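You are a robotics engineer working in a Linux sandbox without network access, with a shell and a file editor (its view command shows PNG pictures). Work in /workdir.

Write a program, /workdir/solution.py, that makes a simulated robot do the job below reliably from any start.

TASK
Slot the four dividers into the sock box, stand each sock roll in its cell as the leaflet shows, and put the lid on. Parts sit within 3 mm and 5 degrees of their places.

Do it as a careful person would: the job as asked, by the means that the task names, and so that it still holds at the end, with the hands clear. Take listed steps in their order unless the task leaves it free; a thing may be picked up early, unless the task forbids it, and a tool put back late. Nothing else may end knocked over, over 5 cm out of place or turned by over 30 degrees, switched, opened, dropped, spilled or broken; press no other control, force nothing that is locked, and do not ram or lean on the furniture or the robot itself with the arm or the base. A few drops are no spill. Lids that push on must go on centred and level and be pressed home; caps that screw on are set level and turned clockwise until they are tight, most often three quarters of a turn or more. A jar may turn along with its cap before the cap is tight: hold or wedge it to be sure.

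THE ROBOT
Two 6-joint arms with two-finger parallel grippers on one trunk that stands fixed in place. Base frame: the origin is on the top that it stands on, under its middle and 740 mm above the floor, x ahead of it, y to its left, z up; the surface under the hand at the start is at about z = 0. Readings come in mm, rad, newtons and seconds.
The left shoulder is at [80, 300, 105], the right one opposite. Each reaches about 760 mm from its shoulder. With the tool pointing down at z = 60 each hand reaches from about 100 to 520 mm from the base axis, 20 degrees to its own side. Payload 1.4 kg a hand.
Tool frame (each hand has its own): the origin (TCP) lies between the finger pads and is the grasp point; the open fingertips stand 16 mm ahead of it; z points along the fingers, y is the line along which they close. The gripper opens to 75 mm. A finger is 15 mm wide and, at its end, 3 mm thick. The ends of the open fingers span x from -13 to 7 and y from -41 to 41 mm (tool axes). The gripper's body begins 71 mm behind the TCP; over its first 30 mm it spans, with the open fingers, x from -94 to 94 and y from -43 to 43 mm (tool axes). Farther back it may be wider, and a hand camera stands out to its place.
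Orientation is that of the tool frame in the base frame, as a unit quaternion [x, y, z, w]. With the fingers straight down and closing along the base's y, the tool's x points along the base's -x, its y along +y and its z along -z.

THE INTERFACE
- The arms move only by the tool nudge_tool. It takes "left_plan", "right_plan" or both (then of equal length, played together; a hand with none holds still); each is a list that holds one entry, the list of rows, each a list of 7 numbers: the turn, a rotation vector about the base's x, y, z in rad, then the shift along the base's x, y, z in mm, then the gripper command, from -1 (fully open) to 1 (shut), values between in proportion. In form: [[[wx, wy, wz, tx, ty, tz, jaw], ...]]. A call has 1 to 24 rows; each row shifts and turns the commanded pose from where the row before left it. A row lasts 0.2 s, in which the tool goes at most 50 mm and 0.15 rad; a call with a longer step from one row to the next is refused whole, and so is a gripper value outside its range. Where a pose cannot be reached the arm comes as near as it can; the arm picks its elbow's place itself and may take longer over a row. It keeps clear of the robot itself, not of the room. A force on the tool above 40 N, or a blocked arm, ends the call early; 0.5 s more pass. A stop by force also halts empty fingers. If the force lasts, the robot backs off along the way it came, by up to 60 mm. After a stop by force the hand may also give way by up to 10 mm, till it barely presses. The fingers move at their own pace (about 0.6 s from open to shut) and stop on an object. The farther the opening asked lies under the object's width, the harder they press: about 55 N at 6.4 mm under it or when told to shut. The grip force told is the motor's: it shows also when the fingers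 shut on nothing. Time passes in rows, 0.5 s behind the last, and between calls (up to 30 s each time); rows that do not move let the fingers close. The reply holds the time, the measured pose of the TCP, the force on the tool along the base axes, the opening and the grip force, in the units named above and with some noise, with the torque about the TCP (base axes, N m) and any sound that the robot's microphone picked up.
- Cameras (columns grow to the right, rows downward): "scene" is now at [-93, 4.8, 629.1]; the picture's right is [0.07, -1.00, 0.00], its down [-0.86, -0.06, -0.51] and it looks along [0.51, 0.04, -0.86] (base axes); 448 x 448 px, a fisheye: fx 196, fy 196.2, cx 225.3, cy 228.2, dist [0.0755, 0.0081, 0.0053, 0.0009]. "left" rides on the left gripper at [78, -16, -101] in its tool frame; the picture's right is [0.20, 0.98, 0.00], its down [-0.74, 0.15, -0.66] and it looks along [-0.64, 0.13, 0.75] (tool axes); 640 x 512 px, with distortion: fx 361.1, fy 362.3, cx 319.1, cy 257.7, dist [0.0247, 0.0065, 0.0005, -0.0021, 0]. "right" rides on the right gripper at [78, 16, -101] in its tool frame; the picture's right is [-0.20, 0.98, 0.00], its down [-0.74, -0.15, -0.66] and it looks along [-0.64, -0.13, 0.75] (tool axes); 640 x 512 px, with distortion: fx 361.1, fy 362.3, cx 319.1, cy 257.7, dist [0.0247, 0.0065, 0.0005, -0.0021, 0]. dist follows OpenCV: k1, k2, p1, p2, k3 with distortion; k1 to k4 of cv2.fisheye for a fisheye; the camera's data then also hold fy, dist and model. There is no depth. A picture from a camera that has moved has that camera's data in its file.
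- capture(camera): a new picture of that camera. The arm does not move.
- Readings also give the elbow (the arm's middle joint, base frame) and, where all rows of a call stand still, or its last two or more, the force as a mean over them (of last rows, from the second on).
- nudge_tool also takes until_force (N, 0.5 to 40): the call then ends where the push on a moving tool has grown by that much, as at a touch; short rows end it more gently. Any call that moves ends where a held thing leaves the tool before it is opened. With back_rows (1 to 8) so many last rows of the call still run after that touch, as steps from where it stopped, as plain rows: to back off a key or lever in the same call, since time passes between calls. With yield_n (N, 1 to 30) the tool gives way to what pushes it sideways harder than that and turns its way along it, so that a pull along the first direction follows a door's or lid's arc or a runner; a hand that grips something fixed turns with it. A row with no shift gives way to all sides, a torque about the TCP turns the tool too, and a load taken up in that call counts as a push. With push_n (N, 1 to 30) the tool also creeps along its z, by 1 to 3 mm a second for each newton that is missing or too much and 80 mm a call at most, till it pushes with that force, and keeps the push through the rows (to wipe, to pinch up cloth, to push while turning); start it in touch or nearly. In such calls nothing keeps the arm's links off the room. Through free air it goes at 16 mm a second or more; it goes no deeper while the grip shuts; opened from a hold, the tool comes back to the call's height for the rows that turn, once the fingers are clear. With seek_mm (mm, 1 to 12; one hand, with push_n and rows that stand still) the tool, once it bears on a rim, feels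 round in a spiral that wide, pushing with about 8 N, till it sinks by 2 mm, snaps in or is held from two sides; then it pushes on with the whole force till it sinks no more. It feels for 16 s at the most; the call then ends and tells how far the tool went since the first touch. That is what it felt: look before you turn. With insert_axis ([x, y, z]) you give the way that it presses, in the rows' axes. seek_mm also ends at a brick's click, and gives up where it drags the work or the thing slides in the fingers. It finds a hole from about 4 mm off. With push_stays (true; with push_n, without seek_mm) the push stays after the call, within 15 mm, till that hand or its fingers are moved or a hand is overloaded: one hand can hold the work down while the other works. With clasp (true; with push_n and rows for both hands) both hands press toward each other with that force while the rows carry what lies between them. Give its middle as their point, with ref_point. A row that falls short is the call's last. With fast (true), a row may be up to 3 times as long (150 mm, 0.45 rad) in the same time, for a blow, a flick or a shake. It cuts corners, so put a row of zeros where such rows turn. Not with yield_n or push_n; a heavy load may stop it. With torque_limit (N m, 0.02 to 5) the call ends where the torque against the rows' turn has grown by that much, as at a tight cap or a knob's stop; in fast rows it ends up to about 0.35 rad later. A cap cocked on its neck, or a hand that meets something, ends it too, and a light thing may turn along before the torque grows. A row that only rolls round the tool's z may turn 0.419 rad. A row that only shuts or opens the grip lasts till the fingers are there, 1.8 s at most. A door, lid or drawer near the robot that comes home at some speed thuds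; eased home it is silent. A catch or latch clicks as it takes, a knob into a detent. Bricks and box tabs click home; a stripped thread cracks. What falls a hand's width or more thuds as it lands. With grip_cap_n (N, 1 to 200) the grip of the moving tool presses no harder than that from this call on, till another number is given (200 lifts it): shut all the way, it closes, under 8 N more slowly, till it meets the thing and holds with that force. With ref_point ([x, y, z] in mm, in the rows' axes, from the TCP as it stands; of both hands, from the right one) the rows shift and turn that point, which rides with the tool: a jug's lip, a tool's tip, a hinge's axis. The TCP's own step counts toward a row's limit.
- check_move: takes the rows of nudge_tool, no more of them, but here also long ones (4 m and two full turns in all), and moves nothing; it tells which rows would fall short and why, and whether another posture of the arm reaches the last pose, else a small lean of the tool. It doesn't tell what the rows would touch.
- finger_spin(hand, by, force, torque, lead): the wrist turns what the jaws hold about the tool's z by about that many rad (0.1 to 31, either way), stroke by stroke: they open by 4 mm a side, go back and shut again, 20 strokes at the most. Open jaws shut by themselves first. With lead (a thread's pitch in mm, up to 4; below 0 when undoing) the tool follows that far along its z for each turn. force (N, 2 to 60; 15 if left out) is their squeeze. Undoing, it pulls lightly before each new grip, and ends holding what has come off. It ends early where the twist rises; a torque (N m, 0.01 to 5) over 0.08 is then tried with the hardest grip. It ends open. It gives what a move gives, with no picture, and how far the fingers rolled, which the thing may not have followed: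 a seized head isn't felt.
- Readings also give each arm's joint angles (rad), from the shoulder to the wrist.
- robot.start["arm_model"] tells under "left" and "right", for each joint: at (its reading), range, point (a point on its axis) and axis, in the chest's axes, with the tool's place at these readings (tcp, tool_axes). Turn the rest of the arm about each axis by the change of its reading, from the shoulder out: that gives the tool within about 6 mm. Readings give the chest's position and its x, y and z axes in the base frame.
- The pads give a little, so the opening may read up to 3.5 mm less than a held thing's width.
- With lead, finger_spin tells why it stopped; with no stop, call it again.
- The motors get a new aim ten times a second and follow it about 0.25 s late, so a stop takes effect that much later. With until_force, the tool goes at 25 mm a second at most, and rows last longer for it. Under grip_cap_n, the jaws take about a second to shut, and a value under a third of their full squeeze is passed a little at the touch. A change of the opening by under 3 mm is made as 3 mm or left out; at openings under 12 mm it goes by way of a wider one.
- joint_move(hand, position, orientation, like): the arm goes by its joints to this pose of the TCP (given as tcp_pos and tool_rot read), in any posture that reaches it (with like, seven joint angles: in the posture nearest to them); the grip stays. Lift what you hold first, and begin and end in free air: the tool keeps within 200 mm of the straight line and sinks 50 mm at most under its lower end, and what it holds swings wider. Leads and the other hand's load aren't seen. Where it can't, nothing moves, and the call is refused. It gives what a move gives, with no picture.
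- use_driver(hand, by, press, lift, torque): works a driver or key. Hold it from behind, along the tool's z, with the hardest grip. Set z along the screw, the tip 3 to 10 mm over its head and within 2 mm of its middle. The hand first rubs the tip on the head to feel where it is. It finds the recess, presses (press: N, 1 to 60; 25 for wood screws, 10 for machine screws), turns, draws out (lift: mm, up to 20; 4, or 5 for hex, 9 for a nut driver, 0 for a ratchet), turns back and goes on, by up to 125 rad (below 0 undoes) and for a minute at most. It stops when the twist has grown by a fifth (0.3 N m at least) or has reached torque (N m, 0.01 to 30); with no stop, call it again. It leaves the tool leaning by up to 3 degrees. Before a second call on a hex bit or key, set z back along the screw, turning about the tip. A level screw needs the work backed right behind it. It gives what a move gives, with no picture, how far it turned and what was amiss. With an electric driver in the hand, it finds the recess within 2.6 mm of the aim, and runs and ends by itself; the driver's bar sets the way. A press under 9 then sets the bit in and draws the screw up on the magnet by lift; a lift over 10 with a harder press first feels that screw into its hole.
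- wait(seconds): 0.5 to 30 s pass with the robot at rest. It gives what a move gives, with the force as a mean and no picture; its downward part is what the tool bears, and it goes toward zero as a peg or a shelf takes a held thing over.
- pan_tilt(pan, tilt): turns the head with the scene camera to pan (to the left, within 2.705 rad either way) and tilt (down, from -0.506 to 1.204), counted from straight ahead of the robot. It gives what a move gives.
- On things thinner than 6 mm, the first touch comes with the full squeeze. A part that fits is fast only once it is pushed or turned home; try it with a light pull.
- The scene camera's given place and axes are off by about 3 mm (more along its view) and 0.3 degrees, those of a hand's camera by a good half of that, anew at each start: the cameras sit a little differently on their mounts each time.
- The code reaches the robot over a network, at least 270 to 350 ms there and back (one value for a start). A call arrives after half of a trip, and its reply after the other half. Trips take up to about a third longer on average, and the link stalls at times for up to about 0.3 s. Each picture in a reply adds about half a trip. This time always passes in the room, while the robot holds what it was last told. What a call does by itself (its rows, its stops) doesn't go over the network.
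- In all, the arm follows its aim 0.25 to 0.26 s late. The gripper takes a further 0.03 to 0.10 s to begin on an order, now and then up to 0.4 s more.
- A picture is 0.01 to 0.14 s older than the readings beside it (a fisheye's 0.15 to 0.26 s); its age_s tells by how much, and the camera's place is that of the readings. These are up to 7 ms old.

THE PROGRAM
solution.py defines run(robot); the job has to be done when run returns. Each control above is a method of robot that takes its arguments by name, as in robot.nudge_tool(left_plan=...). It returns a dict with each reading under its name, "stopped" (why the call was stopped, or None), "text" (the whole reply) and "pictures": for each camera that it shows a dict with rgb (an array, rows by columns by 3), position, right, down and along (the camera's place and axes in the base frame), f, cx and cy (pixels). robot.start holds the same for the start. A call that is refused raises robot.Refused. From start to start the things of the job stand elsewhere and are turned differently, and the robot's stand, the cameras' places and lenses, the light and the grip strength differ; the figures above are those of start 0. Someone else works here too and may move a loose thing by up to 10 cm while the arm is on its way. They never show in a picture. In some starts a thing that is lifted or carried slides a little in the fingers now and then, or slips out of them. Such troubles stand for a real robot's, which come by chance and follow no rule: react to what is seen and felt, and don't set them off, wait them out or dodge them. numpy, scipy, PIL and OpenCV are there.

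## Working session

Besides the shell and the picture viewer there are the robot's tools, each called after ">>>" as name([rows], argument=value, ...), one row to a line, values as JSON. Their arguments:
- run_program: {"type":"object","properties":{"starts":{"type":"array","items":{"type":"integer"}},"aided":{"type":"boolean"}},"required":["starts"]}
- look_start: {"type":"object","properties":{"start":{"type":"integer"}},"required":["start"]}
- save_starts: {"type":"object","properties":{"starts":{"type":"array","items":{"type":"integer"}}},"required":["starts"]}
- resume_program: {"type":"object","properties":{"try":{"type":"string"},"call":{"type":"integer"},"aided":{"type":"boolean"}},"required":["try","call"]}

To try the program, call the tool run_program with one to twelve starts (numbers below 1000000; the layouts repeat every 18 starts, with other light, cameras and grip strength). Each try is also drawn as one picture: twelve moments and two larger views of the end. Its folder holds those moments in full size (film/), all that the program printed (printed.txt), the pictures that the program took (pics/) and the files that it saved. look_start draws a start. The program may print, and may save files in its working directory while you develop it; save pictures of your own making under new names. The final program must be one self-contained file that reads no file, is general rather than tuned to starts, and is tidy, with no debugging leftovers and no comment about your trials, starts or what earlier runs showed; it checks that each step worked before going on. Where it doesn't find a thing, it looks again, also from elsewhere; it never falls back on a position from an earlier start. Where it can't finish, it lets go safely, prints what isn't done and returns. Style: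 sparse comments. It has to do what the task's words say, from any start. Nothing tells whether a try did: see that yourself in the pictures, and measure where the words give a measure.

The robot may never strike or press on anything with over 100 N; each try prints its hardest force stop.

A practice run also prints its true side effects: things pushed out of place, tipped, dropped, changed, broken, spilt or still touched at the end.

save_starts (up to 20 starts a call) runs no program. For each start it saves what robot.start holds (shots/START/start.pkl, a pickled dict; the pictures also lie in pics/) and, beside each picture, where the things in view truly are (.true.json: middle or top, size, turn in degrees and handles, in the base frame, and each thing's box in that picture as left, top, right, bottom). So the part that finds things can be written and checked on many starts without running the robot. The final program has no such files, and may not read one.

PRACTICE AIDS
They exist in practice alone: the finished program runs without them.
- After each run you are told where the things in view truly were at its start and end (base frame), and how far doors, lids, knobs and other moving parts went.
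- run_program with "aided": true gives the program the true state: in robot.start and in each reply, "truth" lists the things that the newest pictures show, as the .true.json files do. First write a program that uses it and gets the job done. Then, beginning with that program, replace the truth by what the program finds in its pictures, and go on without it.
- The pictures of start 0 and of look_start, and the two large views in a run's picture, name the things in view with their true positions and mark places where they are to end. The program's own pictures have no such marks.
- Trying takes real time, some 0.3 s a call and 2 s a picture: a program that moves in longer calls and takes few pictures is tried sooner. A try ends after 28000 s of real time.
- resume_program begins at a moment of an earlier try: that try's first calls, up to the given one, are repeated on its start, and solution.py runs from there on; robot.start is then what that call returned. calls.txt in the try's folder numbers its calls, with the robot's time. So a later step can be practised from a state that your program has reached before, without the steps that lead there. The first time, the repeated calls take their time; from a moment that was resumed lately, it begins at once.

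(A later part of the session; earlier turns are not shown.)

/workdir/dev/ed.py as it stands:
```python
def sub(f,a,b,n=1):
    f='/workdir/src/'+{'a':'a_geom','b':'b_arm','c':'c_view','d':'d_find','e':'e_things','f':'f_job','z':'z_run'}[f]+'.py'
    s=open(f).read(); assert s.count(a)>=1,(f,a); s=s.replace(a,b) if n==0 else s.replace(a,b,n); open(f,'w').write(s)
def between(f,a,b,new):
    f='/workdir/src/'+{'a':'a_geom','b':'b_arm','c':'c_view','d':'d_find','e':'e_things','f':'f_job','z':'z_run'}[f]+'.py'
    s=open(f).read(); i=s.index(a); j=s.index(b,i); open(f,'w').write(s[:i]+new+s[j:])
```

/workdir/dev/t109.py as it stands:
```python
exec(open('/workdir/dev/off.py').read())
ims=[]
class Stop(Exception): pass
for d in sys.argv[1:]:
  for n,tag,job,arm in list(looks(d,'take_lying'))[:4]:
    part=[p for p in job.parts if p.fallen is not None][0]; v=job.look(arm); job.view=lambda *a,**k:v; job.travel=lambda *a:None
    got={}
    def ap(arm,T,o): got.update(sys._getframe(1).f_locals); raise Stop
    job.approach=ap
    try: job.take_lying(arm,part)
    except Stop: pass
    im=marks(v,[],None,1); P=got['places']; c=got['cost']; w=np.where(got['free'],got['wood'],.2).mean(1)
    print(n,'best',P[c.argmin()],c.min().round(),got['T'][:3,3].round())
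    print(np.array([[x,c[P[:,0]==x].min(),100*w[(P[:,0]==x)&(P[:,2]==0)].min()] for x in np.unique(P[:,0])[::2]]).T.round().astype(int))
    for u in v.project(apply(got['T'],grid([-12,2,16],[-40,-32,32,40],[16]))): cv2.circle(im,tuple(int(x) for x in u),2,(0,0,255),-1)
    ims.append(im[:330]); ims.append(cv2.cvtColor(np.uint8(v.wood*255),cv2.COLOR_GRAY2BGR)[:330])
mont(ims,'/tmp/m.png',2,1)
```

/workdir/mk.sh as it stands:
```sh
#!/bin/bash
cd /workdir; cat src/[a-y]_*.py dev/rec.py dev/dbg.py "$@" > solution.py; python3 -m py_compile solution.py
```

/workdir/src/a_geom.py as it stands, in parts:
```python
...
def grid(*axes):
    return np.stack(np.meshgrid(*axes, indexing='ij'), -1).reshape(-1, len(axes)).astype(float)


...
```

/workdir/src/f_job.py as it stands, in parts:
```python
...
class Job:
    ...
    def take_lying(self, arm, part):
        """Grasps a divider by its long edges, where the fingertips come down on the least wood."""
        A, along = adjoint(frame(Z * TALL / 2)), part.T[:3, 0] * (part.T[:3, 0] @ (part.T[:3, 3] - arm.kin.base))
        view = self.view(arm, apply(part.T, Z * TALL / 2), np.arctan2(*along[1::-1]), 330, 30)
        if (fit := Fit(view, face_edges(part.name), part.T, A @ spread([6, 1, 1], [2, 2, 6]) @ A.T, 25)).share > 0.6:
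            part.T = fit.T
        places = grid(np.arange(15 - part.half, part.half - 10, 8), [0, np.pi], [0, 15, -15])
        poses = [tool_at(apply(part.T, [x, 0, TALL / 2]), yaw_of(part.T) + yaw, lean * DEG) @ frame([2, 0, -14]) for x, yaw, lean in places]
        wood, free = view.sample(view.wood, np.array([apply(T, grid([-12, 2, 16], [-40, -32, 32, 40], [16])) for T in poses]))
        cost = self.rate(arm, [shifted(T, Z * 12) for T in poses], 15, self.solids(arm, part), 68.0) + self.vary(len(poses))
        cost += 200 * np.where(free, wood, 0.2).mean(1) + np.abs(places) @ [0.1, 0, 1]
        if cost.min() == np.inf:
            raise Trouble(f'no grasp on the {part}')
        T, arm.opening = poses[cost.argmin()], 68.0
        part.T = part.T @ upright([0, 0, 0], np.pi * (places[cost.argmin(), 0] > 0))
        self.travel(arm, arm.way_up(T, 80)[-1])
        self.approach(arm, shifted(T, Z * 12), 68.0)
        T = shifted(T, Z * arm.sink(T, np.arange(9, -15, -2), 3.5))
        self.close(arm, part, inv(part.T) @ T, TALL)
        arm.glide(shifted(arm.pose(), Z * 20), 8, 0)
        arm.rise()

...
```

View /tmp/m.png

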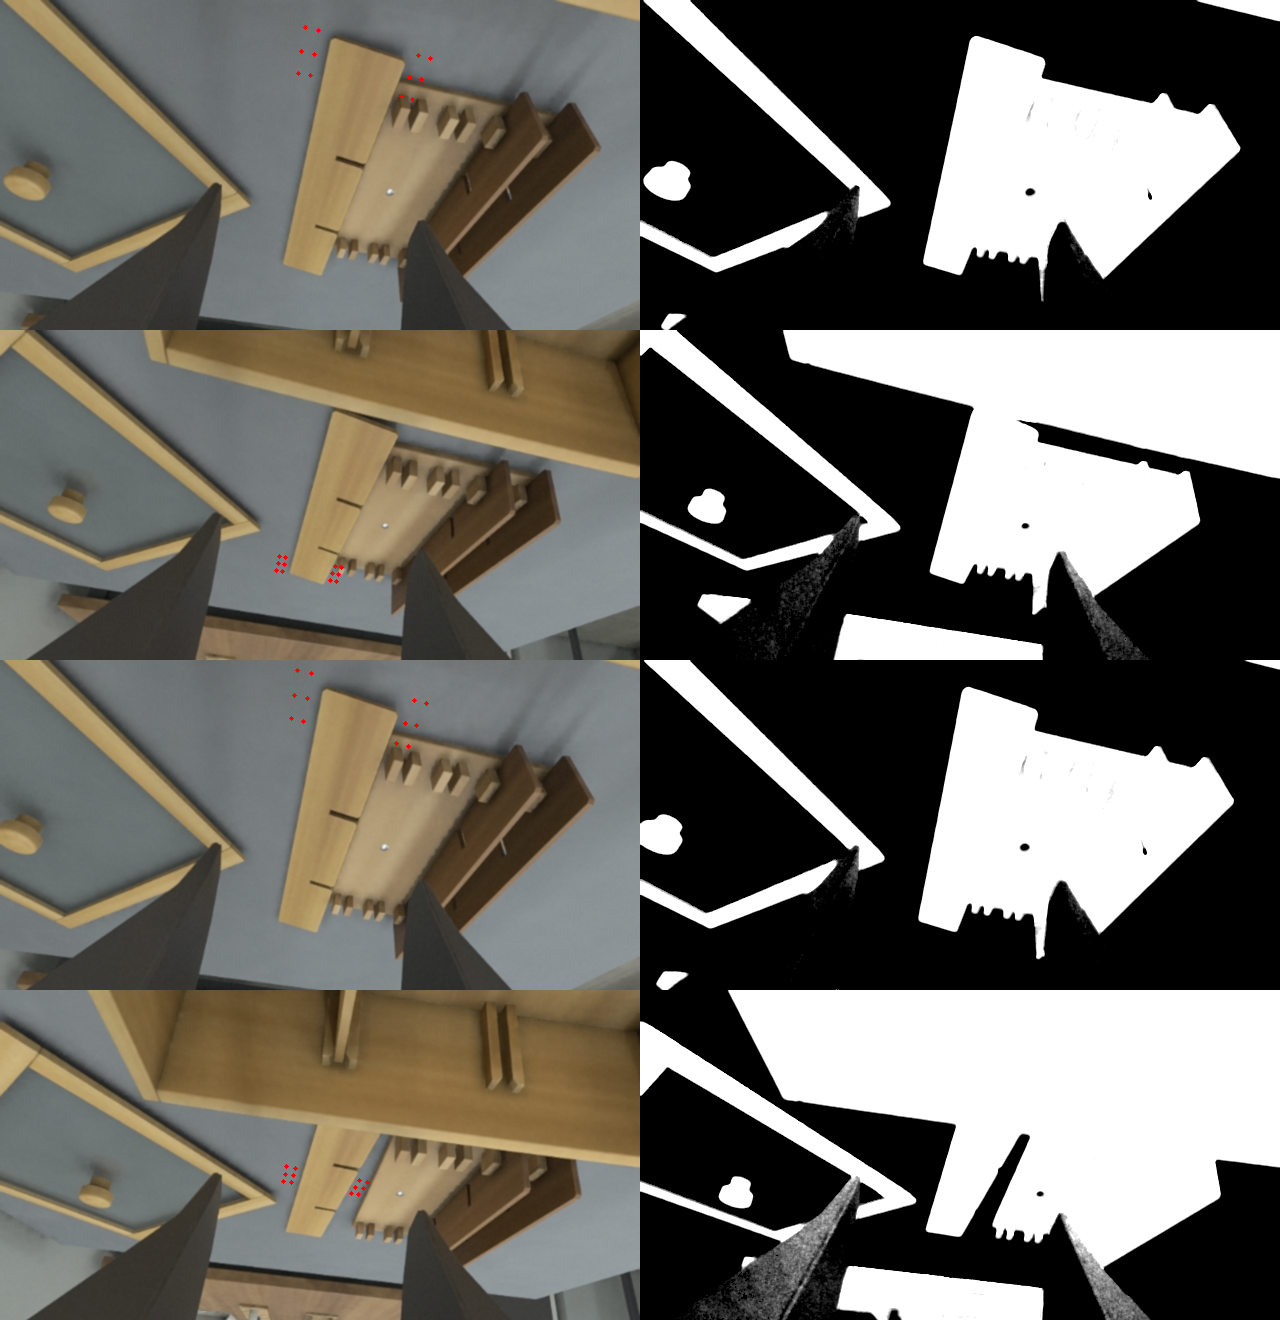

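```bash
cd /workdir; cat > /tmp/e1.py <<'EOF'
import sys; sys.path.insert(0,'/workdir/dev')
from ed import *
sub('f','grid(np.arange(15 - part.half, part.half - 10, 8), [0, np.pi], [0, 15, -15])','grid(np.linspace(8 - part.half, part.half - 8, 31), [0, np.pi], [0, 15, -15])')
sub('f','grid([-12, 2, 16], [-40, -32, 32, 40], [16])','grid([-26, -16, -6, 4, 14], [-40, -32, 32, 40], [16])')
sub('f','cost += 200 * np.where(free, wood, 0.2).mean(1)','cost += 250 * np.sqrt(np.where(free, wood, 0.1).mean(1))')
EOF
python3 /tmp/e1.py; python3 dev/t109.py runs/047_start139 2>/dev/null | grep best; echo "dict(resume='/workdir/runs/044_start143/dbg/trouble_318.pkl_', step=3, steps=[3])" > dev/opt.txt; ./mk.sh dev/r1.py
```

```text
22 best [121.   0.  15.] 54.0 [338. 728.  17.]
51 best [-121.      3.14   15.  ] 106.0 [338. 727.  20.]
80 best [-121.      3.14   15.  ] 64.0 [338. 728.  17.]
109 best [8.07 0.   0.  ] 40.0 [358. 619.  14.]
```

>>> resume_program(try="044_start143", call=318, aided=true)

```text
start 143: the program ran to its end; ended at 952 s after 146 calls; force stops 0; side effects: none; picture: runs/048_start143/film.png
truly, at the start (base frame, mm): long divider middle [262.0, 580.0, 32.0], turned -90.0 degrees; short divider middle [194.0, 590.0, 32.0], turned -90.0 degrees; long divider middle [327.0, 594.0, 24.0], turned -91.0 degrees; short divider middle [228.0, 590.0, 32.0], turned -90.0 degrees; black sock roll middle [296.0, -39.0, 32.0], turned -79.0 degrees; grey sock roll middle [218.0, -90.0, 32.0], turned 119.0 degrees; white sock roll middle [502.0, 199.0, 32.0], turned -99.0 degrees; blue sock roll middle [370.0, -199.0, 32.0], turned -148.0 degrees; green sock roll middle [493.0, -82.0, 32.0], turned -79.0 degrees; teal sock roll middle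 [267.0, 93.0, 32.0], turned 153.0 degrees; red sock roll middle [385.0, 24.0, 32.0], turned -103.0 degrees; yellow sock roll middle [145.0, 239.0, 32.0], turned 23.0 degrees; pink sock roll middle [80.0, 97.0, 32.0], turned -115.0 degrees; sock box lid middle [490.0, 688.0, 18.0], turned -83.0 degrees; sock box middle [325.0, 280.0, 40.0], turned -90.0 degrees; leaflet middle [667.0, 194.0, 133.0], turned -92.0 degrees
truly, at the end (base frame, mm): long divider middle [362.0, 280.0, 30.0], turned 90.0 degrees; short divider middle [325.0, 236.0, 30.0], turned 180.0 degrees; long divider middle [288.0, 280.0, 30.0], turned -90.0 degrees; short divider middle [325.0, 325.0, 30.0], turned 180.0 degrees; black sock roll middle [296.0, -39.0, 32.0], turned -79.0 degrees; grey sock roll middle [218.0, -90.0, 32.0], turned 119.0 degrees; white sock roll middle [502.0, 199.0, 32.0], turned -99.0 degrees; blue sock roll middle [370.0, -199.0, 32.0], turned -148.0 degrees; green sock roll middle [493.0, -82.0, 32.0], turned -79.0 degrees; teal sock roll middle [267.0, 93.0, 32.0], turned 153.0 degrees; red sock roll middle [385.0, 24.0, 32.0], turned -103.0 degrees; yellow sock roll middle [145.0, 239.0, 32.0], turned 23.0 degrees; pink sock roll middle [80.0, 97.0, 32.0], turned -115.0 degrees; sock box lid middle [490.0, 688.0, 18.0], turned -83.0 degrees
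Setback: left arm stopped: stopped in row 5 (left hand): the held thing left the tool; the commanded pose is now the measured one
checked 4 calls 146
```

```bash
cd /workdir; cut -c1-200 runs/048_start143/log.txt | grep -v "glide.* slot\|landings\|calibrate" | head -70
```

```text
['black', 'grey', 'white', 'blue', 'green', 'teal', 'red', 'yellow', 'pink']
CHECKPOINT call 6 step 3 cpu 2
TRACE 10 short divider from [186.2 533.    0. ] 44 to [160.6 542.7   9.1] yaw 43.7 tilt 96.8 true [([325.0, 236.0, 30.0], 180.0, 0), ([159.0, 540.0, 9.0], -136.0, 93)] cpu 7.0
 22 left  take_lying:1442                box ok hits  87 share 1.00 strain  2.2 moved [-1.2 -0.4 -0.3] tcp [ 86.2 448.6 176.9] w 75.0 rolls 5
     fit take_lying:1443: hits 170 share 0.86 strain 1.7 d [ 4.5 -0.2  0.3  1.   3.6 -1.4] sd [0.8 0.1 0.2 0.3 0.6 0.1]
     glide 26 take_lying:1455 z 61.6 left [ 0.   0.1  0.1  0.5 -1.4  0.4] F [-0.8 -0.8  1.5]
     settle take_lying:1455 calls 2 from [ 0.   0.1  0.1  0.5 -1.4  0.4] to [-0.   0.1 -0.2 -0.  -0.8 -0.3] F [0.6 3.4 1.4]
     settle take_lying:1455 calls 0 from [ 0.1 -0.  -0.1 -0.6  0.3 -0.3] to [ 0.1 -0.  -0.1 -0.6  0.3 -0.3] F [-0.3 -0.9  2.4]
     glide 30 take_lying:1456 z 28.6 left [ 0.   0.2 -0.1  0.6  0.  -0.2] F [0.6 0.2 1.8]
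     glide 31 take_lying:1456 z 26.6 left [ 0.1 -0.  -0.1 -1.4  0.5 -1.3] F [ 1.6  4.9 -0.5]
     glide 32 take_lying:1456 z 24.6 left [ 0.1  0.3  0.2  2.1 -0.9  0.6] F [0.  1.2 1.1]
     glide 33 take_lying:1456 z 22.6 left [ 0.1  0.  -0.2 -0.2  1.1 -0.8] F [0.1 1.5 0.9]
     glide 34 take_lying:1456 z 20.6 left [-0.1  0.1 -0.   0.4  0.4 -0.3] F [ 0.7 -3.9 -0.3]
     glide 35 take_lying:1456 z 18.6 left [ 0.1  0.1 -0.1 -0.6 -0.4 -0.2] F [ 1.9  0.7 -0.6]
     glide 36 take_lying:1456 z 16.6 left [ 0.   0.2 -0.1  0.6  0.6  0.2] F [-0.5 -0.5  2.3]
     glide 37 take_lying:1456 z 14.6 left [ 0.1  0.1  0.  -0.2 -0.5  1.5] F [1.8 2.8 7.7]
     glide 38 take_lying:1456 z 12.6 left [ 0.1 -0.1 -0.2  0.2  1.3  2.6] F [-2.5 -0.2 16.5]
     glide 39 take_lying:1456 z 10.6 left [ 0.1 -0.  -0.  -0.6  0.3  4.5] F [ 2.2  3.6 20.4]
     sink take_lying:1456 left -4.5 F [ 2.2  3.6 20.4]
     glide 42 take_lying:1458 z 36.3 left [-0.  -0.  -0.   1.1  0.8 -0.2] F [-0.2  0.8 -3.4]
TROUBLE 43 Trouble('left arm stopped: stopped in row 5 (left hand): the held thing left the tool; the commanded pose is now the measured one') attempt:1698/assemble:1664/stand_up:1485/take_lying:1459/
TRACE 54 short divider from [182.1 523.6   0. ] 44 to [160.8 546.2   9.2] yaw 44.0 tilt 97.2 true [([325.0, 236.0, 30.0], 180.0, 0), ([159.0, 544.0, 9.0], -136.0, 93)] cpu 6.6
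 56 left  take_lying:1442                box ok hits  50 share 1.00 strain  2.4 moved [-1.  -0.8 -0.5] tcp [ 91.4 459.4 141.1] w 74.8 rolls 5
     fit take_lying:1443: hits 169 share 0.85 strain 3.0 d [ 6.   0.3 -0.1  1.5  4.6 -0.5] sd [0.8 0.1 0.2 0.3 0.5 0.1]
     glide 60 take_lying:1455 z 61.1 left [ 0.   0.2  0.1 -1.  -0.3 -0.6] F [-0.9 -1.8  1.1]
     settle take_lying:1455 calls 0 from [ 0.   0.2  0.1 -1.  -0.3 -0.6] to [ 0.   0.2  0.1 -1.  -0.3 -0.6] F [-0.9 -1.8  1.1]
     settle take_lying:1455 calls 0 from [ 0.2  0.2  0.1 -0.  -0.4 -0.5] to [ 0.2  0.2  0.1 -0.  -0.4 -0.5] F [ 0.  -0.7  2.3]
     glide 62 take_lying:1456 z 28.1 left [-0.   0.1 -0.  -0.1 -0.4 -0.5] F [0.6 0.  2.3]
     glide 63 take_lying:1456 z 26.1 left [ 0.1 -0.  -0.  -0.4  0.1 -0.8] F [0.7 3.8 1.3]
     glide 64 take_lying:1456 z 24.1 left [-0.1 -0.   0.1  0.2  1.  -0.4] F [0.  1.  1.3]
     glide 65 take_lying:1456 z 22.1 left [-0.  -0.2  0.1 -1.2 -0.3 -1. ] F [-0.7 -2.2 -1. ]
     glide 66 take_lying:1456 z 20.1 left [-0.   0.  -0.   0.4  0.6  0.1] F [-1.5 -2.2  1.1]
     glide 67 take_lying:1456 z 18.1 left [ 0.1  0.1  0.1  0.4 -0.3 -0.7] F [0.6 0.7 1.5]
     glide 68 take_lying:1456 z 16.1 left [-0.1  0.1  0.1 -0.   0.1  0.1] F [0.5 0.4 4. ]
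     glide 69 take_lying:1456 z 14.1 left [ 0.2 -0.1 -0.1 -0.2 -0.1  1.6] F [0.7 0.3 9.4]
     glide 70 take_lying:1456 z 12.1 left [ 0.1 -0.1 -0.1 -0.5  0.3  3.2] F [ 2.   4.4 14.9]
     glide 71 take_lying:1456 z 10.3 left [ 0.1 -0.1 -0.  -0.9 -0.1  4.6] F [ 2.2  4.4 20.9]
     sink take_lying:1456 left -4.2 F [ 2.2  4.4 20.9]
     glide 74 take_lying:1458 z 36.0 left [ 0.  -0.2  0.  -0.1  0.9 -0.5] F [-1.1  0.6 -3.8]
 80 right hand_over:1470                 box ok hits 151 share 0.89 strain  3.0 moved [-0.1 -0.7 -2.4] tcp [278.1  25.  149.5] w 50.0 rolls 5
     fit hand_over:1472: hits 91 share 0.52 strain 5.5 d [-3.3  1.  -0.2  0.1 -3.  -0.8] sd [0.3 0.2 0.1 1.  0.1 0.5]
     fit hand_over:1472: hits 148 share 0.84 strain 3.2 d [-1.2 -0.7  0.1  6.1 -2.2  4.2] sd [0.2 0.6 0.1 2.8 0.2 1.7]
     fit hand_over:1472: hits 120 share 0.68 strain 4.7 d [-1.1  2.3 -0.2 -3.1 -2.1  5.6] sd [0.2 0.4 0.1 4.2 0.3 1.7]
     fit hand_over:1472: hits 140 share 0.80 strain 17.6 d [-5.9  0.2 -0.   2.9 -1.8  6.6] sd [0.2 0.4 0.1 2.8 0.1 1.4]
     fit hand_over:1472: hits 52 share 0.30 strain 7.8 d [ 0.6 -1.4 -2.3  7.1 -0.2  7.8] sd [0.3 0.6 0.1 3.8 0.2 2.3]
     glide 81 hand_over:1474 z 175.4 left [ 0.1 -0.3 -0.3  0.8  1.7 -0.5] F [-3.1 -4.3 -0.5]
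     settle hand_over:1475 calls 5 from [ 0.1 -0.3 -0.3  0.8  1.7 -0.5] to [-0.7 -0.5 -0.7 -1.2  3.2 -0.5] F [-0.6 -0.3  4.1]
     glide 91 hand_over:1479 z 212.1 left [ 0.3  0.1 -0.   0.3 -0.4 -0.4] F [ 1.4  1.8 -3.9]
 97 left  hand_over:1470                 box ok hits  76 share 0.97 strain  0.8 moved [-0.5 -1.   0.1] tcp [339.  203.8 204.5] w 50.0 rolls 5
     fit hand_over:1472: hits 208 share 0.85 strain 2.7 d [-0.2  1.8  0.3  1.9 -0.9  4.9] sd [0.2 0.5 0.1 1.1 0.2 2.5]
     fit hand_over:1472: hits 193 share 0.79 strain 1.8 d [-0.4  1.7  0.3  3.3 -0.6  1.1] sd [0.1 0.8 0.1 1.6 0.2 1.9]
     fit hand_over:1472: hits 215 share 0.88 strain 9.1 d [-0.6  3.3  0.5 -9.2 -0.2 -4. ] sd [0.1 0.2 0.  0.8 0.1 0.8]
     fit hand_over:1472: hits 181 share 0.74 strain 2.3 d [-0.2 -1.2 -0.  -1.6 -1.   6.2] sd [0.1 0.7 0.1 1.9 0.2 2. ]
     fit hand_over:1472: hits 197 share 0.80 strain 14.4 d [ -1.    2.4   0.4 -13.4   0.2 -10.1] sd [0.2 0.5 0.1 2.7 0.2 1.9]
     glide 98 hand_over:1474 z 180.8 left [-0.4  0.1 -0.2 -1.   0.8  0.4] F [-1.8  3.9 -3.1]
     settle hand_over:1475 calls 5 from [-0.4  0.1 -0.2 -1.   0.8  0.4] to [-0.   0.1  0.3 -1.7 -0.5 -0. ] F [ 1.1 -3.6  3. ]
     glide 108 hand_over:1479 z 239.6 left [-1.  -0.6  0.2 -0.1  2.5  1.3] F [2.1 2.8 0.8]
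113 left  slot:1409                      box ok hits  42 share 0.93 strain  1.1 moved [ 0.1 -0.3  0.2] tcp [176.8 450.8 134. ] w 3.2 rolls 5
     fit slot:1409: hits 30 share 1.00 strain 3.2 d [-0.3 -0.3 -0.1 -1.5  1.   2.7] sd [0.2 0.5 0.2 0.6 0.4 2.4]
115 left  slot:1412                      box ok hits 133 share 0.88 strain  1.3 moved [0.2 0.4 0.3] tcp [254.4 305.5 130.8] w 3.2 rolls 5
     fit slot:1412: hits 29 share 1.00 strain 0.2 d [-0.1 -0.1 -0.  -0.2 -0.2  0.7] sd [0.2 0.5 0.2 0.6 0.4 2.4]
     sink slot:1417 left 75.2 F [ 4.4 -1.2  2.6]
123 left  slot:1424                      box ok hits 119 share 0.98 strain  1.3 moved [ 0.2 -0.4 -0.1] tcp [251.5 323.2  80.4] w 3.2 rolls 5
     sink slot:1425 left 1.8 F [1.  0.2 1.9]
     sink slot:1426 left -17.5 F [3.4 0.4 1.4]
     sink slot:1426 left -4.0 F [ 1.5  0.3 26.6]
142 left  slotted:1432                   box ok hits 154 share 0.96 strain  0.8 moved [ 0.2 -0.2 -0.4] tcp [330.1 307.1 160.9] w 75.0 rolls 5
     fit slotted:1433: hits 138 share 0.99 strain 0.1 d [ 0.   0.2 -0.  -0.  -0.   1.4] sd [0.1 0.2 0.1 0.3 0.3 0.6]
CHECK 142 short divider True [-0.  -0.   1.4] [ 0.   0.2 -0. ]
CHECKPOINT call 142 step 99 cpu 19
```

```bash
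cd /workdir && cp -r src old/src_048 && echo '{}' > dev/opt.txt && wc -l src/*.py && cat src/f_job.py | head -420
```

```text
  167 src/a_geom.py
  333 src/b_arm.py
  159 src/c_view.py
  285 src/d_find.py
   72 src/e_things.py
  698 src/f_job.py
   16 src/z_run.py
 1730 total


# ---------------------------------------------------------------- the job

SLOTS = [(Divider, 'long', upright([s * PITCH[0] / 2, 0, FLOOR], np.pi / 2)) for s in (1, -1)]
SLOTS += [(Divider, 'short', upright([0, s * PITCH[1] / 2, FLOOR])) for s in (-1, 1)]
CELLS = [frame(p) for p in level(grid([1, 0, -1], [1, 0, -1]) * PITCH, FLOOR)]
COVER = (Lid, 'box', frame(Z * (RIM - LID_PLUG)))
GROUND = level(MAP, 0)
# Where the hands meet to stand a divider up: the frame of its middle while it is flat, and its own when it is upright.
MEET_FLAT = upright([360, 160, 165], -110 * DEG) @ frame(R=rot(X * 15 * DEG))
MEET_UPRIGHT = upright([385, 70, 178], -98 * DEG) @ frame(R=rot(-Y * 20 * DEG) @ rot(X * 25 * DEG))


class NoView(Trouble):
    """The arm cannot get its camera there."""


class Job:
    def __init__(self, robot):
        self.robot, self.rng, self.setbacks = robot, np.random.default_rng(0), 0
        self.left, self.right = self.arms = [Arm(robot, name, np.array([0, 0, 105.0])) for name in ('left', 'right')]
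        self.box = self.sheet = self.plan = None
        self.parts, self.fixtures, self.samples, self.box_lost = [], [], {}, True

    # ---- the room

    def loose(self, kind):
        return [part for part in self.parts if isinstance(part, kind) and part.seat is None]

    def seated(self, place):
        return next((part for part in self.parts if part.seat is not None and np.allclose(part.seat[:3, 3], place[:3, 3])), None)

    def replace(self, old, new=()):
        self.parts = [part for part in self.parts if part not in old] + list(new)

    def other(self, arm):
        return self.right if arm is self.left else self.left

    def solids(self, arm, but=None):
        solids = MAST + self.other(arm).body() + self.fixtures + ([] if self.box is None else border(self.box, WALL, RIM))
        return solids + [solid for part in self.parts if part not in (but, arm.held) for solid in part.solids()]

    def vary(self, n):
        """Costs that lead to other choices after a setback."""
        return self.rng.random(n) * 8 * self.setbacks

    def park(self, arm):
        if np.abs(arm.q[0] + 125 * DEG) > 0.1:
            for raised in arm.raised[[2, 4]] if self.sheet is None else arm.raised[[4]]:
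                arm.travel(np.r_[-125 * DEG, raised[1:]], self.solids(arm))

    def travel(self, arm, q):
        self.park(self.other(arm))
        arm.travel(q, self.solids(arm))

    def survey(self):
        """Looks over the table with the arms out of the way."""
        for pan, tilt in np.roll([(0.3, 1.0), (0.6, 0.9), (0.0, 1.1)], -(self.setbacks // 2), 0).tolist():
            for arm in self.arms:
                self.park(arm)
            self.robot.pan_tilt(pan=pan, tilt=tilt)
            view = View(self.robot.capture(camera='scene')['pictures']['scene'])
            colour = np.median(view.sample(view.rgb, grid(np.arange(60, 260, 8), np.arange(-200, 150, 8), [0]))[0], 0)
            view.balance(colour)
            view.cover(MAST + self.left.body() + self.right.body())
            if self.box_lost and (T := find_box(view)) is not None:
                self.set_box(T)
            if self.box is None:
                continue
            view.cover([block(self.box, BOX, RIM)])
            if self.sheet is None and (T := find_sheet(view, self.box)) is not None:
                wall = self.box @ frame(X * (apply(inv(self.box) @ T, Z * SHEET[1])[0] + 545))
                self.sheet, self.fixtures = T, [Solid(T @ frame([20, 0, SHEET[1] / 2]), [20, *SHEET / 2]), Solid(wall, [500, 3000, 3000])]
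            if not self.seated(COVER[2]) and (T := find_lid(view)) is not None:
                self.replace(self.loose(Lid), [Lid('box', T)])
            lids = [part.solids()[0] for part in self.parts if isinstance(part, Lid)]
            if self.sheet is not None and lids:
                break
        else:
            raise Trouble('box, lid or leaflet not found')
        wood = [block(self.box, BOX, RIM), *lids]
        limit = apply(inv(self.box), GROUND)[..., 0] < (inv(self.box) @ self.sheet)[0, 3] + 100
        self.top = table_top(view, limit, np.min([solid.gap(GROUND) for solid in [*wood, post([0, 0], 70, 1)]], 0) < 40)
        view.cover(lids + [Solid(self.sheet @ frame(Z * SHEET[1] / 2), [0, *SHEET / 2])])
        far = np.linalg.norm(MAP - self.box[:2, 3], axis=2) / 2000
        self.rack = GROUND[self.top][(rack_hints(view) - far)[self.top].argmax()]
        self.hints = roll_hints(view) - far
        self.unseen = self.top & (apply(inv(self.sheet), GROUND)[..., 0] < -20) & (wood[0].gap(GROUND + Z * 5) > 20)
        for roll in self.loose(Roll):
            self.unseen &= np.linalg.norm(GROUND - roll.T[:3, 3], axis=2) > 45
        for arm in self.arms:
            self.samples.setdefault(arm.name, [colour])

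    def set_box(self, T):
        if self.box is not None:
            T = T @ upright([0, 0, 0], np.pi * (T[:3, 0] @ self.box[:3, 0] < 0))
            for arm in self.arms:
                arm.forget(T, flat(1.5, 7))
            for part in self.parts:
                if part.seat is not None:
                    part.T = T @ inv(self.box) @ part.T
        self.box, self.box_lost = T, False

    # ---- the hands' cameras

    def look(self, arm, need_box=False):
        """Takes a picture, and from it what it shows of the box and the rolls."""
        samples, held = self.samples[arm.name], arm.held
        view = arm.look(self.robot.capture(camera=arm.name)['pictures'][arm.name], np.median(samples, 0))
        view.bare = view.free.copy()
        view.cover(MAST + self.other(arm).body() + arm.stand)
        if held:
            held.T = arm.pose() @ arm.hold
            view.cover(border(held.T, LID_BAR, LID_TOP) + held.solids()[1:] if isinstance(held, Lid) else held.solids(), 10)
        P = GROUND[::3, ::3][self.top[::3, ::3]]
        P = P[(block(self.box, BOX, RIM).gap(P + Z) > 60) & (np.linalg.norm(P - view.T[:3, 3], axis=1) < 450)]
        colour, free = view.sample(view.rgb, P)
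        grey = free & (np.abs(view.sample(view.tone, P)[0]) < [0.8, 0.2, 0.2]).all(1)
        if grey.sum() > 20 and not isinstance(held, Lid):
            samples += list(colour[grey][::8])
            view.balance(np.median(samples, 0))
        if held or not self.seated(COVER[2]):
            if not arm.fix(view, box_edges, self.box).good and need_box:
                self.box_lost = True
                raise Trouble('the box is not where it was')
        if not held:
            self.note_rolls(view)
        return view

    def note_rolls(self, view):
        free, view.free = view.free, view.bare.copy()
        view.cover([block(self.box @ frame(Z * ROLL_H), BOX, RIM - ROLL_H), Solid(self.sheet @ frame(Z * 185), [0, SHEET[0] / 2, 115]), MAST[0]])
        others = [block(self.box, BOX, RIM), block(self.sheet @ frame(R=rot(-Y * SHEET_LEAN)) @ frame(X * 200), [200, SHEET[0] / 2], 10)]
        view.cover([lid.solids()[1] for lid in self.loose(Lid)], 4)
        eye, seen = view.T[:3, 3], []
        for p, score, tone in spirals(view, frame(level(eye + unit(view.T[:3, 2] * [1, 1, 0]) * 120, ROLL_H)), 280):
            if min(tone_gap(tone, name) for name in SOCKS) < 4 and min(solid.gap(level(p, 5)) for solid in others) > ROLL_R / 2:
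                near = [roll for roll in self.loose(Roll) if np.linalg.norm((roll.T[:3, 3] - p)[:2]) < 40]
                if any(roll in seen for roll in near):
                    continue
                roll = near[0] if near else Roll(None, None)
                roll.T, roll.tones, roll.score = frame(level(p, 0)), (*roll.tones, tone), max(score, roll.score)
                self.replace(near, [roll])
                seen.append(roll)
        sight = cv2.erode(view.free & free, np.ones((75, 75)), borderValue=0)

        def plain(P, reach):
            return view.sample(sight, level(P, ROLL_H))[0] * (np.linalg.norm(level(P, ROLL_H) - eye, axis=-1) < reach) > 0

        self.replace([roll for roll in self.loose(Roll) if roll not in seen and plain(roll.T[None, :3, 3], 260)[0]])
        self.unseen &= ~plain(GROUND, 330)
        view.free, view.rolls = free, seen

    def view(self, arm, P, yaw=None, dist=280, angle=26, need_box=False):
        """Looks at a point from about that far, along about that yaw."""
        if yaw is None:
            yaw = np.arctan2(*(P - arm.kin.base)[1::-1])
        options = grid(np.arange(-180, 180, 12), np.arange(0, 46, 5), [0.8, 0.9, 1, 1.12, 1.25])
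        options = options[np.argsort(np.abs(options - [0, 10, 1]) @ [1, 0.5, 100] + 10 * self.vary(len(options)))]
        sight = dist * np.array([-np.sin(angle * DEG), 0.1 * arm.side, np.cos(angle * DEG)])
        self.park(self.other(arm))
        arm.opening = 0.0 if arm.held else 75.0
        for batch in np.array_split(options, 15):
            poses = [tool_at([0, 0, 0], yaw + turn * DEG, lean * DEG) for turn, lean, _ in batch]
            q = arm.solve([shifted(T, P - apply(T, arm.mount[:3, 3] + k * sight)) for T, k in zip(poses, batch[:, 2])])
            good = (arm.kin.margin(q) > 0.06) & (arm.gaps(q, self.solids(arm)) > [18, ROLL_H + 18]).all(1)
            if good.any():
                self.travel(arm, q[good.argmax()])
                return self.look(arm, need_box)
        raise NoView(f'no view for the {arm.name} arm')

    def calibrate(self, arm):
        """Learns where the arm truly is, from several views of the box."""
        if not arm.calibrated:
            P = apply(self.box, [0, 0, RIM])
            P -= unit((P - arm.kin.base) * [1, 1, 0]) * np.clip(np.linalg.norm(P - arm.kin.base) - 480, 0, 100)
            for turn in (-5, 50, -60):
                self.view(arm, P, np.arctan2(*(P - arm.kin.base)[1::-1]) + turn * DEG, need_box=True)
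            arm.calibrated = True

    def read_leaflet(self):
        if not self.setbacks:
            self.survey()
        self.calibrate(self.left)
        for turn, dist in ((0, 300), (15, 340), (-15, 270)):
            self.plan = read_panel(self.view(self.left, apply(self.sheet, PANEL), yaw_of(self.sheet) + turn * DEG, dist, 20), self.sheet)
            if self.plan:
                return
        self.sheet = None
        raise Trouble('cannot read the leaflet')

    # ---- taking and setting down

    def rate(self, arm, poses, lift, solids, width):
        """What each pose of the tool costs, if it is also to rise straight from there."""
        q = arm.solve(poses)
        margin = np.minimum(arm.kin.margin(q), arm.kin.margin(arm.solve([shifted(T, Z * lift) for T in poses])))
        cost, good = np.full(len(q), np.inf), margin > 0.04
        if good.any():
            gap = (arm.gaps(q[good], solids, width) - [0, 5]).min(1)
            cost[good] = np.where(gap > 0.5, 60 * np.exp(-gap / 4) + 40 * np.exp(-margin[good] / 0.12) + 3 * np.abs(q[good, 4:]).sum(1), np.inf)
        return cost

    def choose(self, arm, part, T, final=True):
        """To set a part down at T: the cost, the tool's frame in the part's and the turn of T that suit the arm best."""
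        self.park(self.other(arm))
        best, solids, ends = (np.inf, None, None), self.solids(arm, part), part.turned(T)
        for lean in part.leans:
            if abs(lean) / 2 < best[0]:
                costs, grasps = zip(*part.grasps(lean * DEG, final))
                costs = abs(lean) / 2 + self.vary(len(costs)) + costs + self.rate(arm, [part.T @ G for G in grasps], 15, solids, part.opening)
                pairs = [(k, E) for k in np.argsort(costs)[:max(3, 40 // len(ends))] if costs[k] < best[0] for E in ends]
                if pairs:
                    total = costs[[k for k, _ in pairs]] + self.rate(arm, [E @ grasps[k] for k, E in pairs], part.lift if final else 15, solids, part.width + 9)
                    k, E = pairs[total.argmin()]
                    best = min(best, (total.min(), grasps[k], E), key=lambda b: b[0])
        return best

    def locate(self, part, view):
        if isinstance(part, Roll):
            found = part in view.rolls
        else:
            fit = fit_along(view, part.edges, part.T, spread([0.4, 0.4, 2], [8, 8 if isinstance(part, Lid) else 4, 3]))
            if found := fit.hits > 40 and fit.share > 0.65:
                part.T = levelled(fit.T, fit.T[2, 3])
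        if not found:
            self.replace([part])
            raise Trouble(f'the {part} is not where it was')

    def hover(self, arm, part, G):
        """Goes to where the camera sees what the tool would grasp."""
        arm.opening = min(part.opening + 35, 75.0)
        options = [arm.way_up(part.T @ G, 60, back)[-1] for back in (25, 12, 0, -15)]
        self.travel(arm, options[np.minimum(arm.gaps(options, self.solids(arm))[:, 0], 8).argmax()])

    def take(self, arm, part, T, final=True):
        """Grasps a part so that it can be set down at T, and returns T as it has to be turned for that."""
        for _ in range(6):
            cost, G, end = self.choose(arm, part, T, final)
            if final and cost > 58 and self.relay(part, T, cost - 12):
                continue
            if G is None:
                break
            before = part.T
            self.hover(arm, part, G)
            self.locate(part, self.look(arm))
            if np.linalg.norm((part.T - before)[:3, 3]) < 12 and self.rate(arm, [part.T @ G], 15, self.solids(arm, part), part.opening)[0] < np.inf:
                self.grasp(arm, part, G)
                return end
        raise Trouble(f'no grasp on the {part}')

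    def approach(self, arm, T, opening):
        way = arm.way_up(T, 30)
        arm.grip(opening)
        arm.glide(arm.pose(way[-1]))
        arm.settle(arm.pose(way[-1]), near=1.5, turn=0.012)
        arm.follow(way[-3::-2], 12)
        arm.settle(T, near=0.8, turn=0.008)

    def grasp(self, arm, part, G):
        self.approach(arm, part.T @ G, part.opening)
        self.close(arm, part, G, part.width)
        part.taken = G

    def close(self, arm, part, G, width):
        opening = arm.opening
        arm.grip(0.0)
        if abs(arm.width + 1 - width) > 1.5 + width / 12:
            arm.grip(opening)
            raise Trouble(f'the {part} is not in the fingers')
        if part.seat is None:
            part.origin = part.T
        arm.held, arm.hold, part.fallen = part, inv(arm.pose()) @ part.T, None
        if isinstance(part, Divider):
            arm.hold = twist(untwist(arm.hold @ G) * [0, 1, 0, 1, 0, 1]) @ inv(G)
        else:
            arm.hold[1, 3] -= apply(arm.hold, G[2, 3] * Z)[1]

    def release(self, arm):
        part = arm.held
        part.T = arm.pose() @ arm.hold
        arm.grip(arm.width + 10)
        arm.held = None
        arm.rise()

    def lift(self, arm, height=95.0):
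        """Goes up. A divider is turned askew as soon as it can be, or it would jam between the walls."""
        if isinstance(arm.held, Divider) and not arm.held.lying and (T := arm.pose() @ arm.hold)[2, 3] < 76:
            if block(self.box, BOX, RIM).gap(T[:3, 3]) < 0:
                for z in np.arange(T[2, 3] + 5, 64, 5):
                    arm.glide(levelled(T, z) @ inv(arm.hold), 4, 0)
                arm.glide(levelled(T, 70) @ self.askew(arm, T) @ inv(arm.hold), 10, 0)
            arm.glide(shifted(arm.pose(), Z * 15), 10, 0)
        arm.rise(height)

    def askew(self, arm, T):
        options = [upright([0, 0, 0], yaw * DEG) for yaw in (-15, 15)]
        return max(options, key=lambda R: arm.kin.margin(arm.solve([levelled(T, 92) @ R @ inv(arm.hold)]))[0])

    def in_hand(self, arm, model, C, over_box=False):
        """Measures how the held part sits in the fingers; C tells how it may have slid about them."""
        view, A = self.look(arm, over_box), adjoint(frame(inv(arm.hold)[:3, 3]))
        view.free, T, C = view.bare, arm.pose() @ arm.hold, A @ C @ A.T
        if (fit := Fit(view, model, T, C, 30)).share > 0.5:
            return inv(arm.pose()) @ fit.T
        if over_box:  # wood hardly shows against wood
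            return arm.hold
        if (fit := fit_along(view, model, T, 4 * C)).share > 0.6:
            return inv(arm.pose()) @ fit.T
        raise Trouble(f'the {arm.held} is not seen in the fingers')

    def carry(self, arm, end):
        """Sets the held part down, by feel for the height."""
        T = end @ inv(arm.hold)
        if np.linalg.norm((arm.pose() - T)[:2, 3]) > 15:
            self.lift(arm, 92)
            self.travel(arm, arm.way_up(T, 96 - end[2, 3])[-1])
            self.look(arm, arm.held.seat is not None)
        way = arm.way_up(shifted(T, Z * 5), max((arm.pose() - T)[2, 3] - 5, 0))
        arm.follow(way[-2::-1], 15)
        left = arm.sink(T, [2.5, 0, -2.5, -5, -7.5], 1.5)
        arm.settle(shifted(T, Z * (left + 1.5)), arm.hold[:3, 3], 0.6, 0.008, 8)
        self.release(arm)

    def spots(self, part):
        """Free places near a part: for a divider along its own line, for a roll anywhere in good reach."""
        solids = self.solids(self.left, part) + self.left.stand + [block(self.box, BOX, RIM)]
        if not isinstance(part, Roll):
            spots = [part.T @ frame(X * d) for d in (70, -70)]
            return [T for T in spots if min(solid.gap(apply(T, part.balls[:, :3])).min() for solid in solids) > 15]
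        P = GROUND[::6, ::6][self.top[::6, ::6]]
        P = P[np.abs(np.linalg.norm(P - self.left.kin.base, axis=1) - 335) < 85]
        room = np.min([solid.gap(P + Z * 5) for solid in solids + [post(self.rack, 110, 20)]], 0) - ROLL_R
        cost = np.linalg.norm(P - part.T[:3, 3], axis=1) + 20 * np.maximum(45 - room, 0) + 3 * np.maximum(120 - P[:, 0], 0)
        return [frame(p) for p in P[room > 20][np.argsort(cost[room > 20])[:24:4]]]

    def relay(self, part, T, limit):
        """Lets either arm move a part to a spot from which the left one brings it to T, if each costs less than the limit."""
        origin, options = part.T, []
        for spot in self.spots(part):
            part.T = spot
            onward = self.choose(self.left, part, T)[0]
            part.T = origin
            options += [((self.choose(arm, part, spot, False)[0], onward), arm, spot) for arm in self.arms if onward < limit]
        costs, arm, spot = min(options, key=lambda option: sum(option[0]), default=([np.inf], None, None))
        if max(costs) < limit:
            self.calibrate(arm)
            self.carry(arm, self.take(arm, part, spot, False))
            part.T = levelled(part.T, spot[2, 3])
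        return max(costs) < limit

    # ---- dividers

    def find_dividers(self):
        T = upright(self.rack, yaw_of(self.box) + np.pi / 2)
        T = T @ upright([0, 0, 0], np.pi * (T[:3, 0] @ (self.rack - self.left.kin.base) < 0))
        views = []
        for x, y in ((0, 150), (-80, 70), (-30, 0), (-50, -60)):
            with suppress(NoView):
                views.append(self.view(self.left, apply(T, [x, y, TALL]), yaw_of(T), 280, 25))
        found = find_dividers(views, T, lambda P: block(self.box, BOX, RIM).gap(P) > 8)
        self.replace(self.loose(Divider))
        for kind, T in found:
            if sum(part.name == kind for part in self.parts) < 2:
                self.parts.append(Divider(kind, T))

    def pick_divider(self, name, T):
        if self.setbacks or not any(part.name == name for part in self.loose(Divider)):
            self.find_dividers()
        return min((part for part in self.loose(Divider) if part.name == name), key=lambda part: self.choose(self.left, part, T)[0], default=None)

    def show_end(self, arm, q):
        """Swings the held divider from these joint angles till the camera sees its end against the bare table."""
        options = q + np.outer(sorted(np.arange(-90, 91, 5) * DEG, key=abs), np.eye(6)[0])
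        T, end = arm.chain(options)[0], X * np.sign(arm.hold[0, 0]) * (arm.held.half - 10)
        eye, ends = (T @ arm.mount)[:, :3, 3], [(T @ arm.hold @ frame(end + Z * z))[:, :3, 3] for z in (0, TALL)]
        behind = np.array([eye + (P - eye) * (eye[:, 2:] - z) / (eye - P)[:, 2:] for P in ends for z in (5, 40, 75)])
        clear = np.min([solid.gap(behind).min(0) for solid in self.solids(arm) + [block(self.box, BOX, RIM), post(self.rack, 110, 20)]], 0)
        good = (arm.kin.margin(options) > 0.02) & (arm.gaps(options, self.solids(arm))[:, 0] > 12)
        self.travel(arm, options[np.where(good, np.minimum(clear, 12), -99).argmax()])

    def slot(self, arm, end):
        """Brings the held divider in askew, turns it into line and lowers it; it is kept in hand if it sticks."""
        def tool(height, turn=frame()):
            return levelled(end, height) @ turn @ inv(arm.hold)

        part, slide = arm.held, spread([0.3, 2, 0.25], [3, 1.5, 2.5])
        mouth, edges = 55 if part.name == 'long' else 31, divider_edges(part.name, True)
        self.lift(arm, 86)
        askew = self.askew(arm, end)
        self.show_end(arm, arm.solve([tool(96, askew)])[0])
        arm.hold = self.in_hand(arm, edges, slide)
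        arm.centre(apply(arm.hold, inv(arm.hold)[:3, 3] * [1, 0, 1])[1])
        self.travel(arm, arm.solve([tool(96, askew)])[0])
        hold = self.in_hand(arm, edges, slide, True)
        part.slid = not part.slid and np.linalg.norm(untwist(inv(arm.hold) @ hold)[:3]) > 2.4 * DEG
        if part.slid:
            arm.hold = hold
            return
        if arm.sink(tool(0, askew), [90, 85, 80, 75], 4, 0.4) > 79:
            return
        arm.glide(tool(70, askew), 10, 0)
        arm.glide(tool(70), 10, 0)
        if part.astray(arm.pose() @ arm.hold, levelled(end, 70)) > 5:
            return
        arm.glide(tool(mouth + 12), 8, 0)
        self.look(arm, need_box=True)
        arm.sink(tool(mouth), [9, 6.5, 4, 2], 4, 0.4)
        if arm.sink(tool(mouth), [0, -2, -4, -7, -11, -16], 4) < -12 and arm.sink(tool(FLOOR), np.arange(mouth - 27, -16, -5), 6) < 6:
            self.release(arm)

    def slotted(self, arm, part):
        T = self.box @ part.seat
        across = T[:3, 1] * np.sign(T[:3, 1] @ (T[:3, 3] - arm.kin.base))
        view = self.view(arm, apply(T, Z * TALL), np.arctan2(*across[1::-1]), 250, 22, need_box=True)
        fit = Fit(view, divider_edges(part.name, True, TALL), T, spread([0.1, 2, 0.1], [0.3, 0.3, 5]), 25)
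        if fit.share < 0.55:
            raise Trouble(f'the {part} is not seen in its slot')
        part.T = fit.T
```

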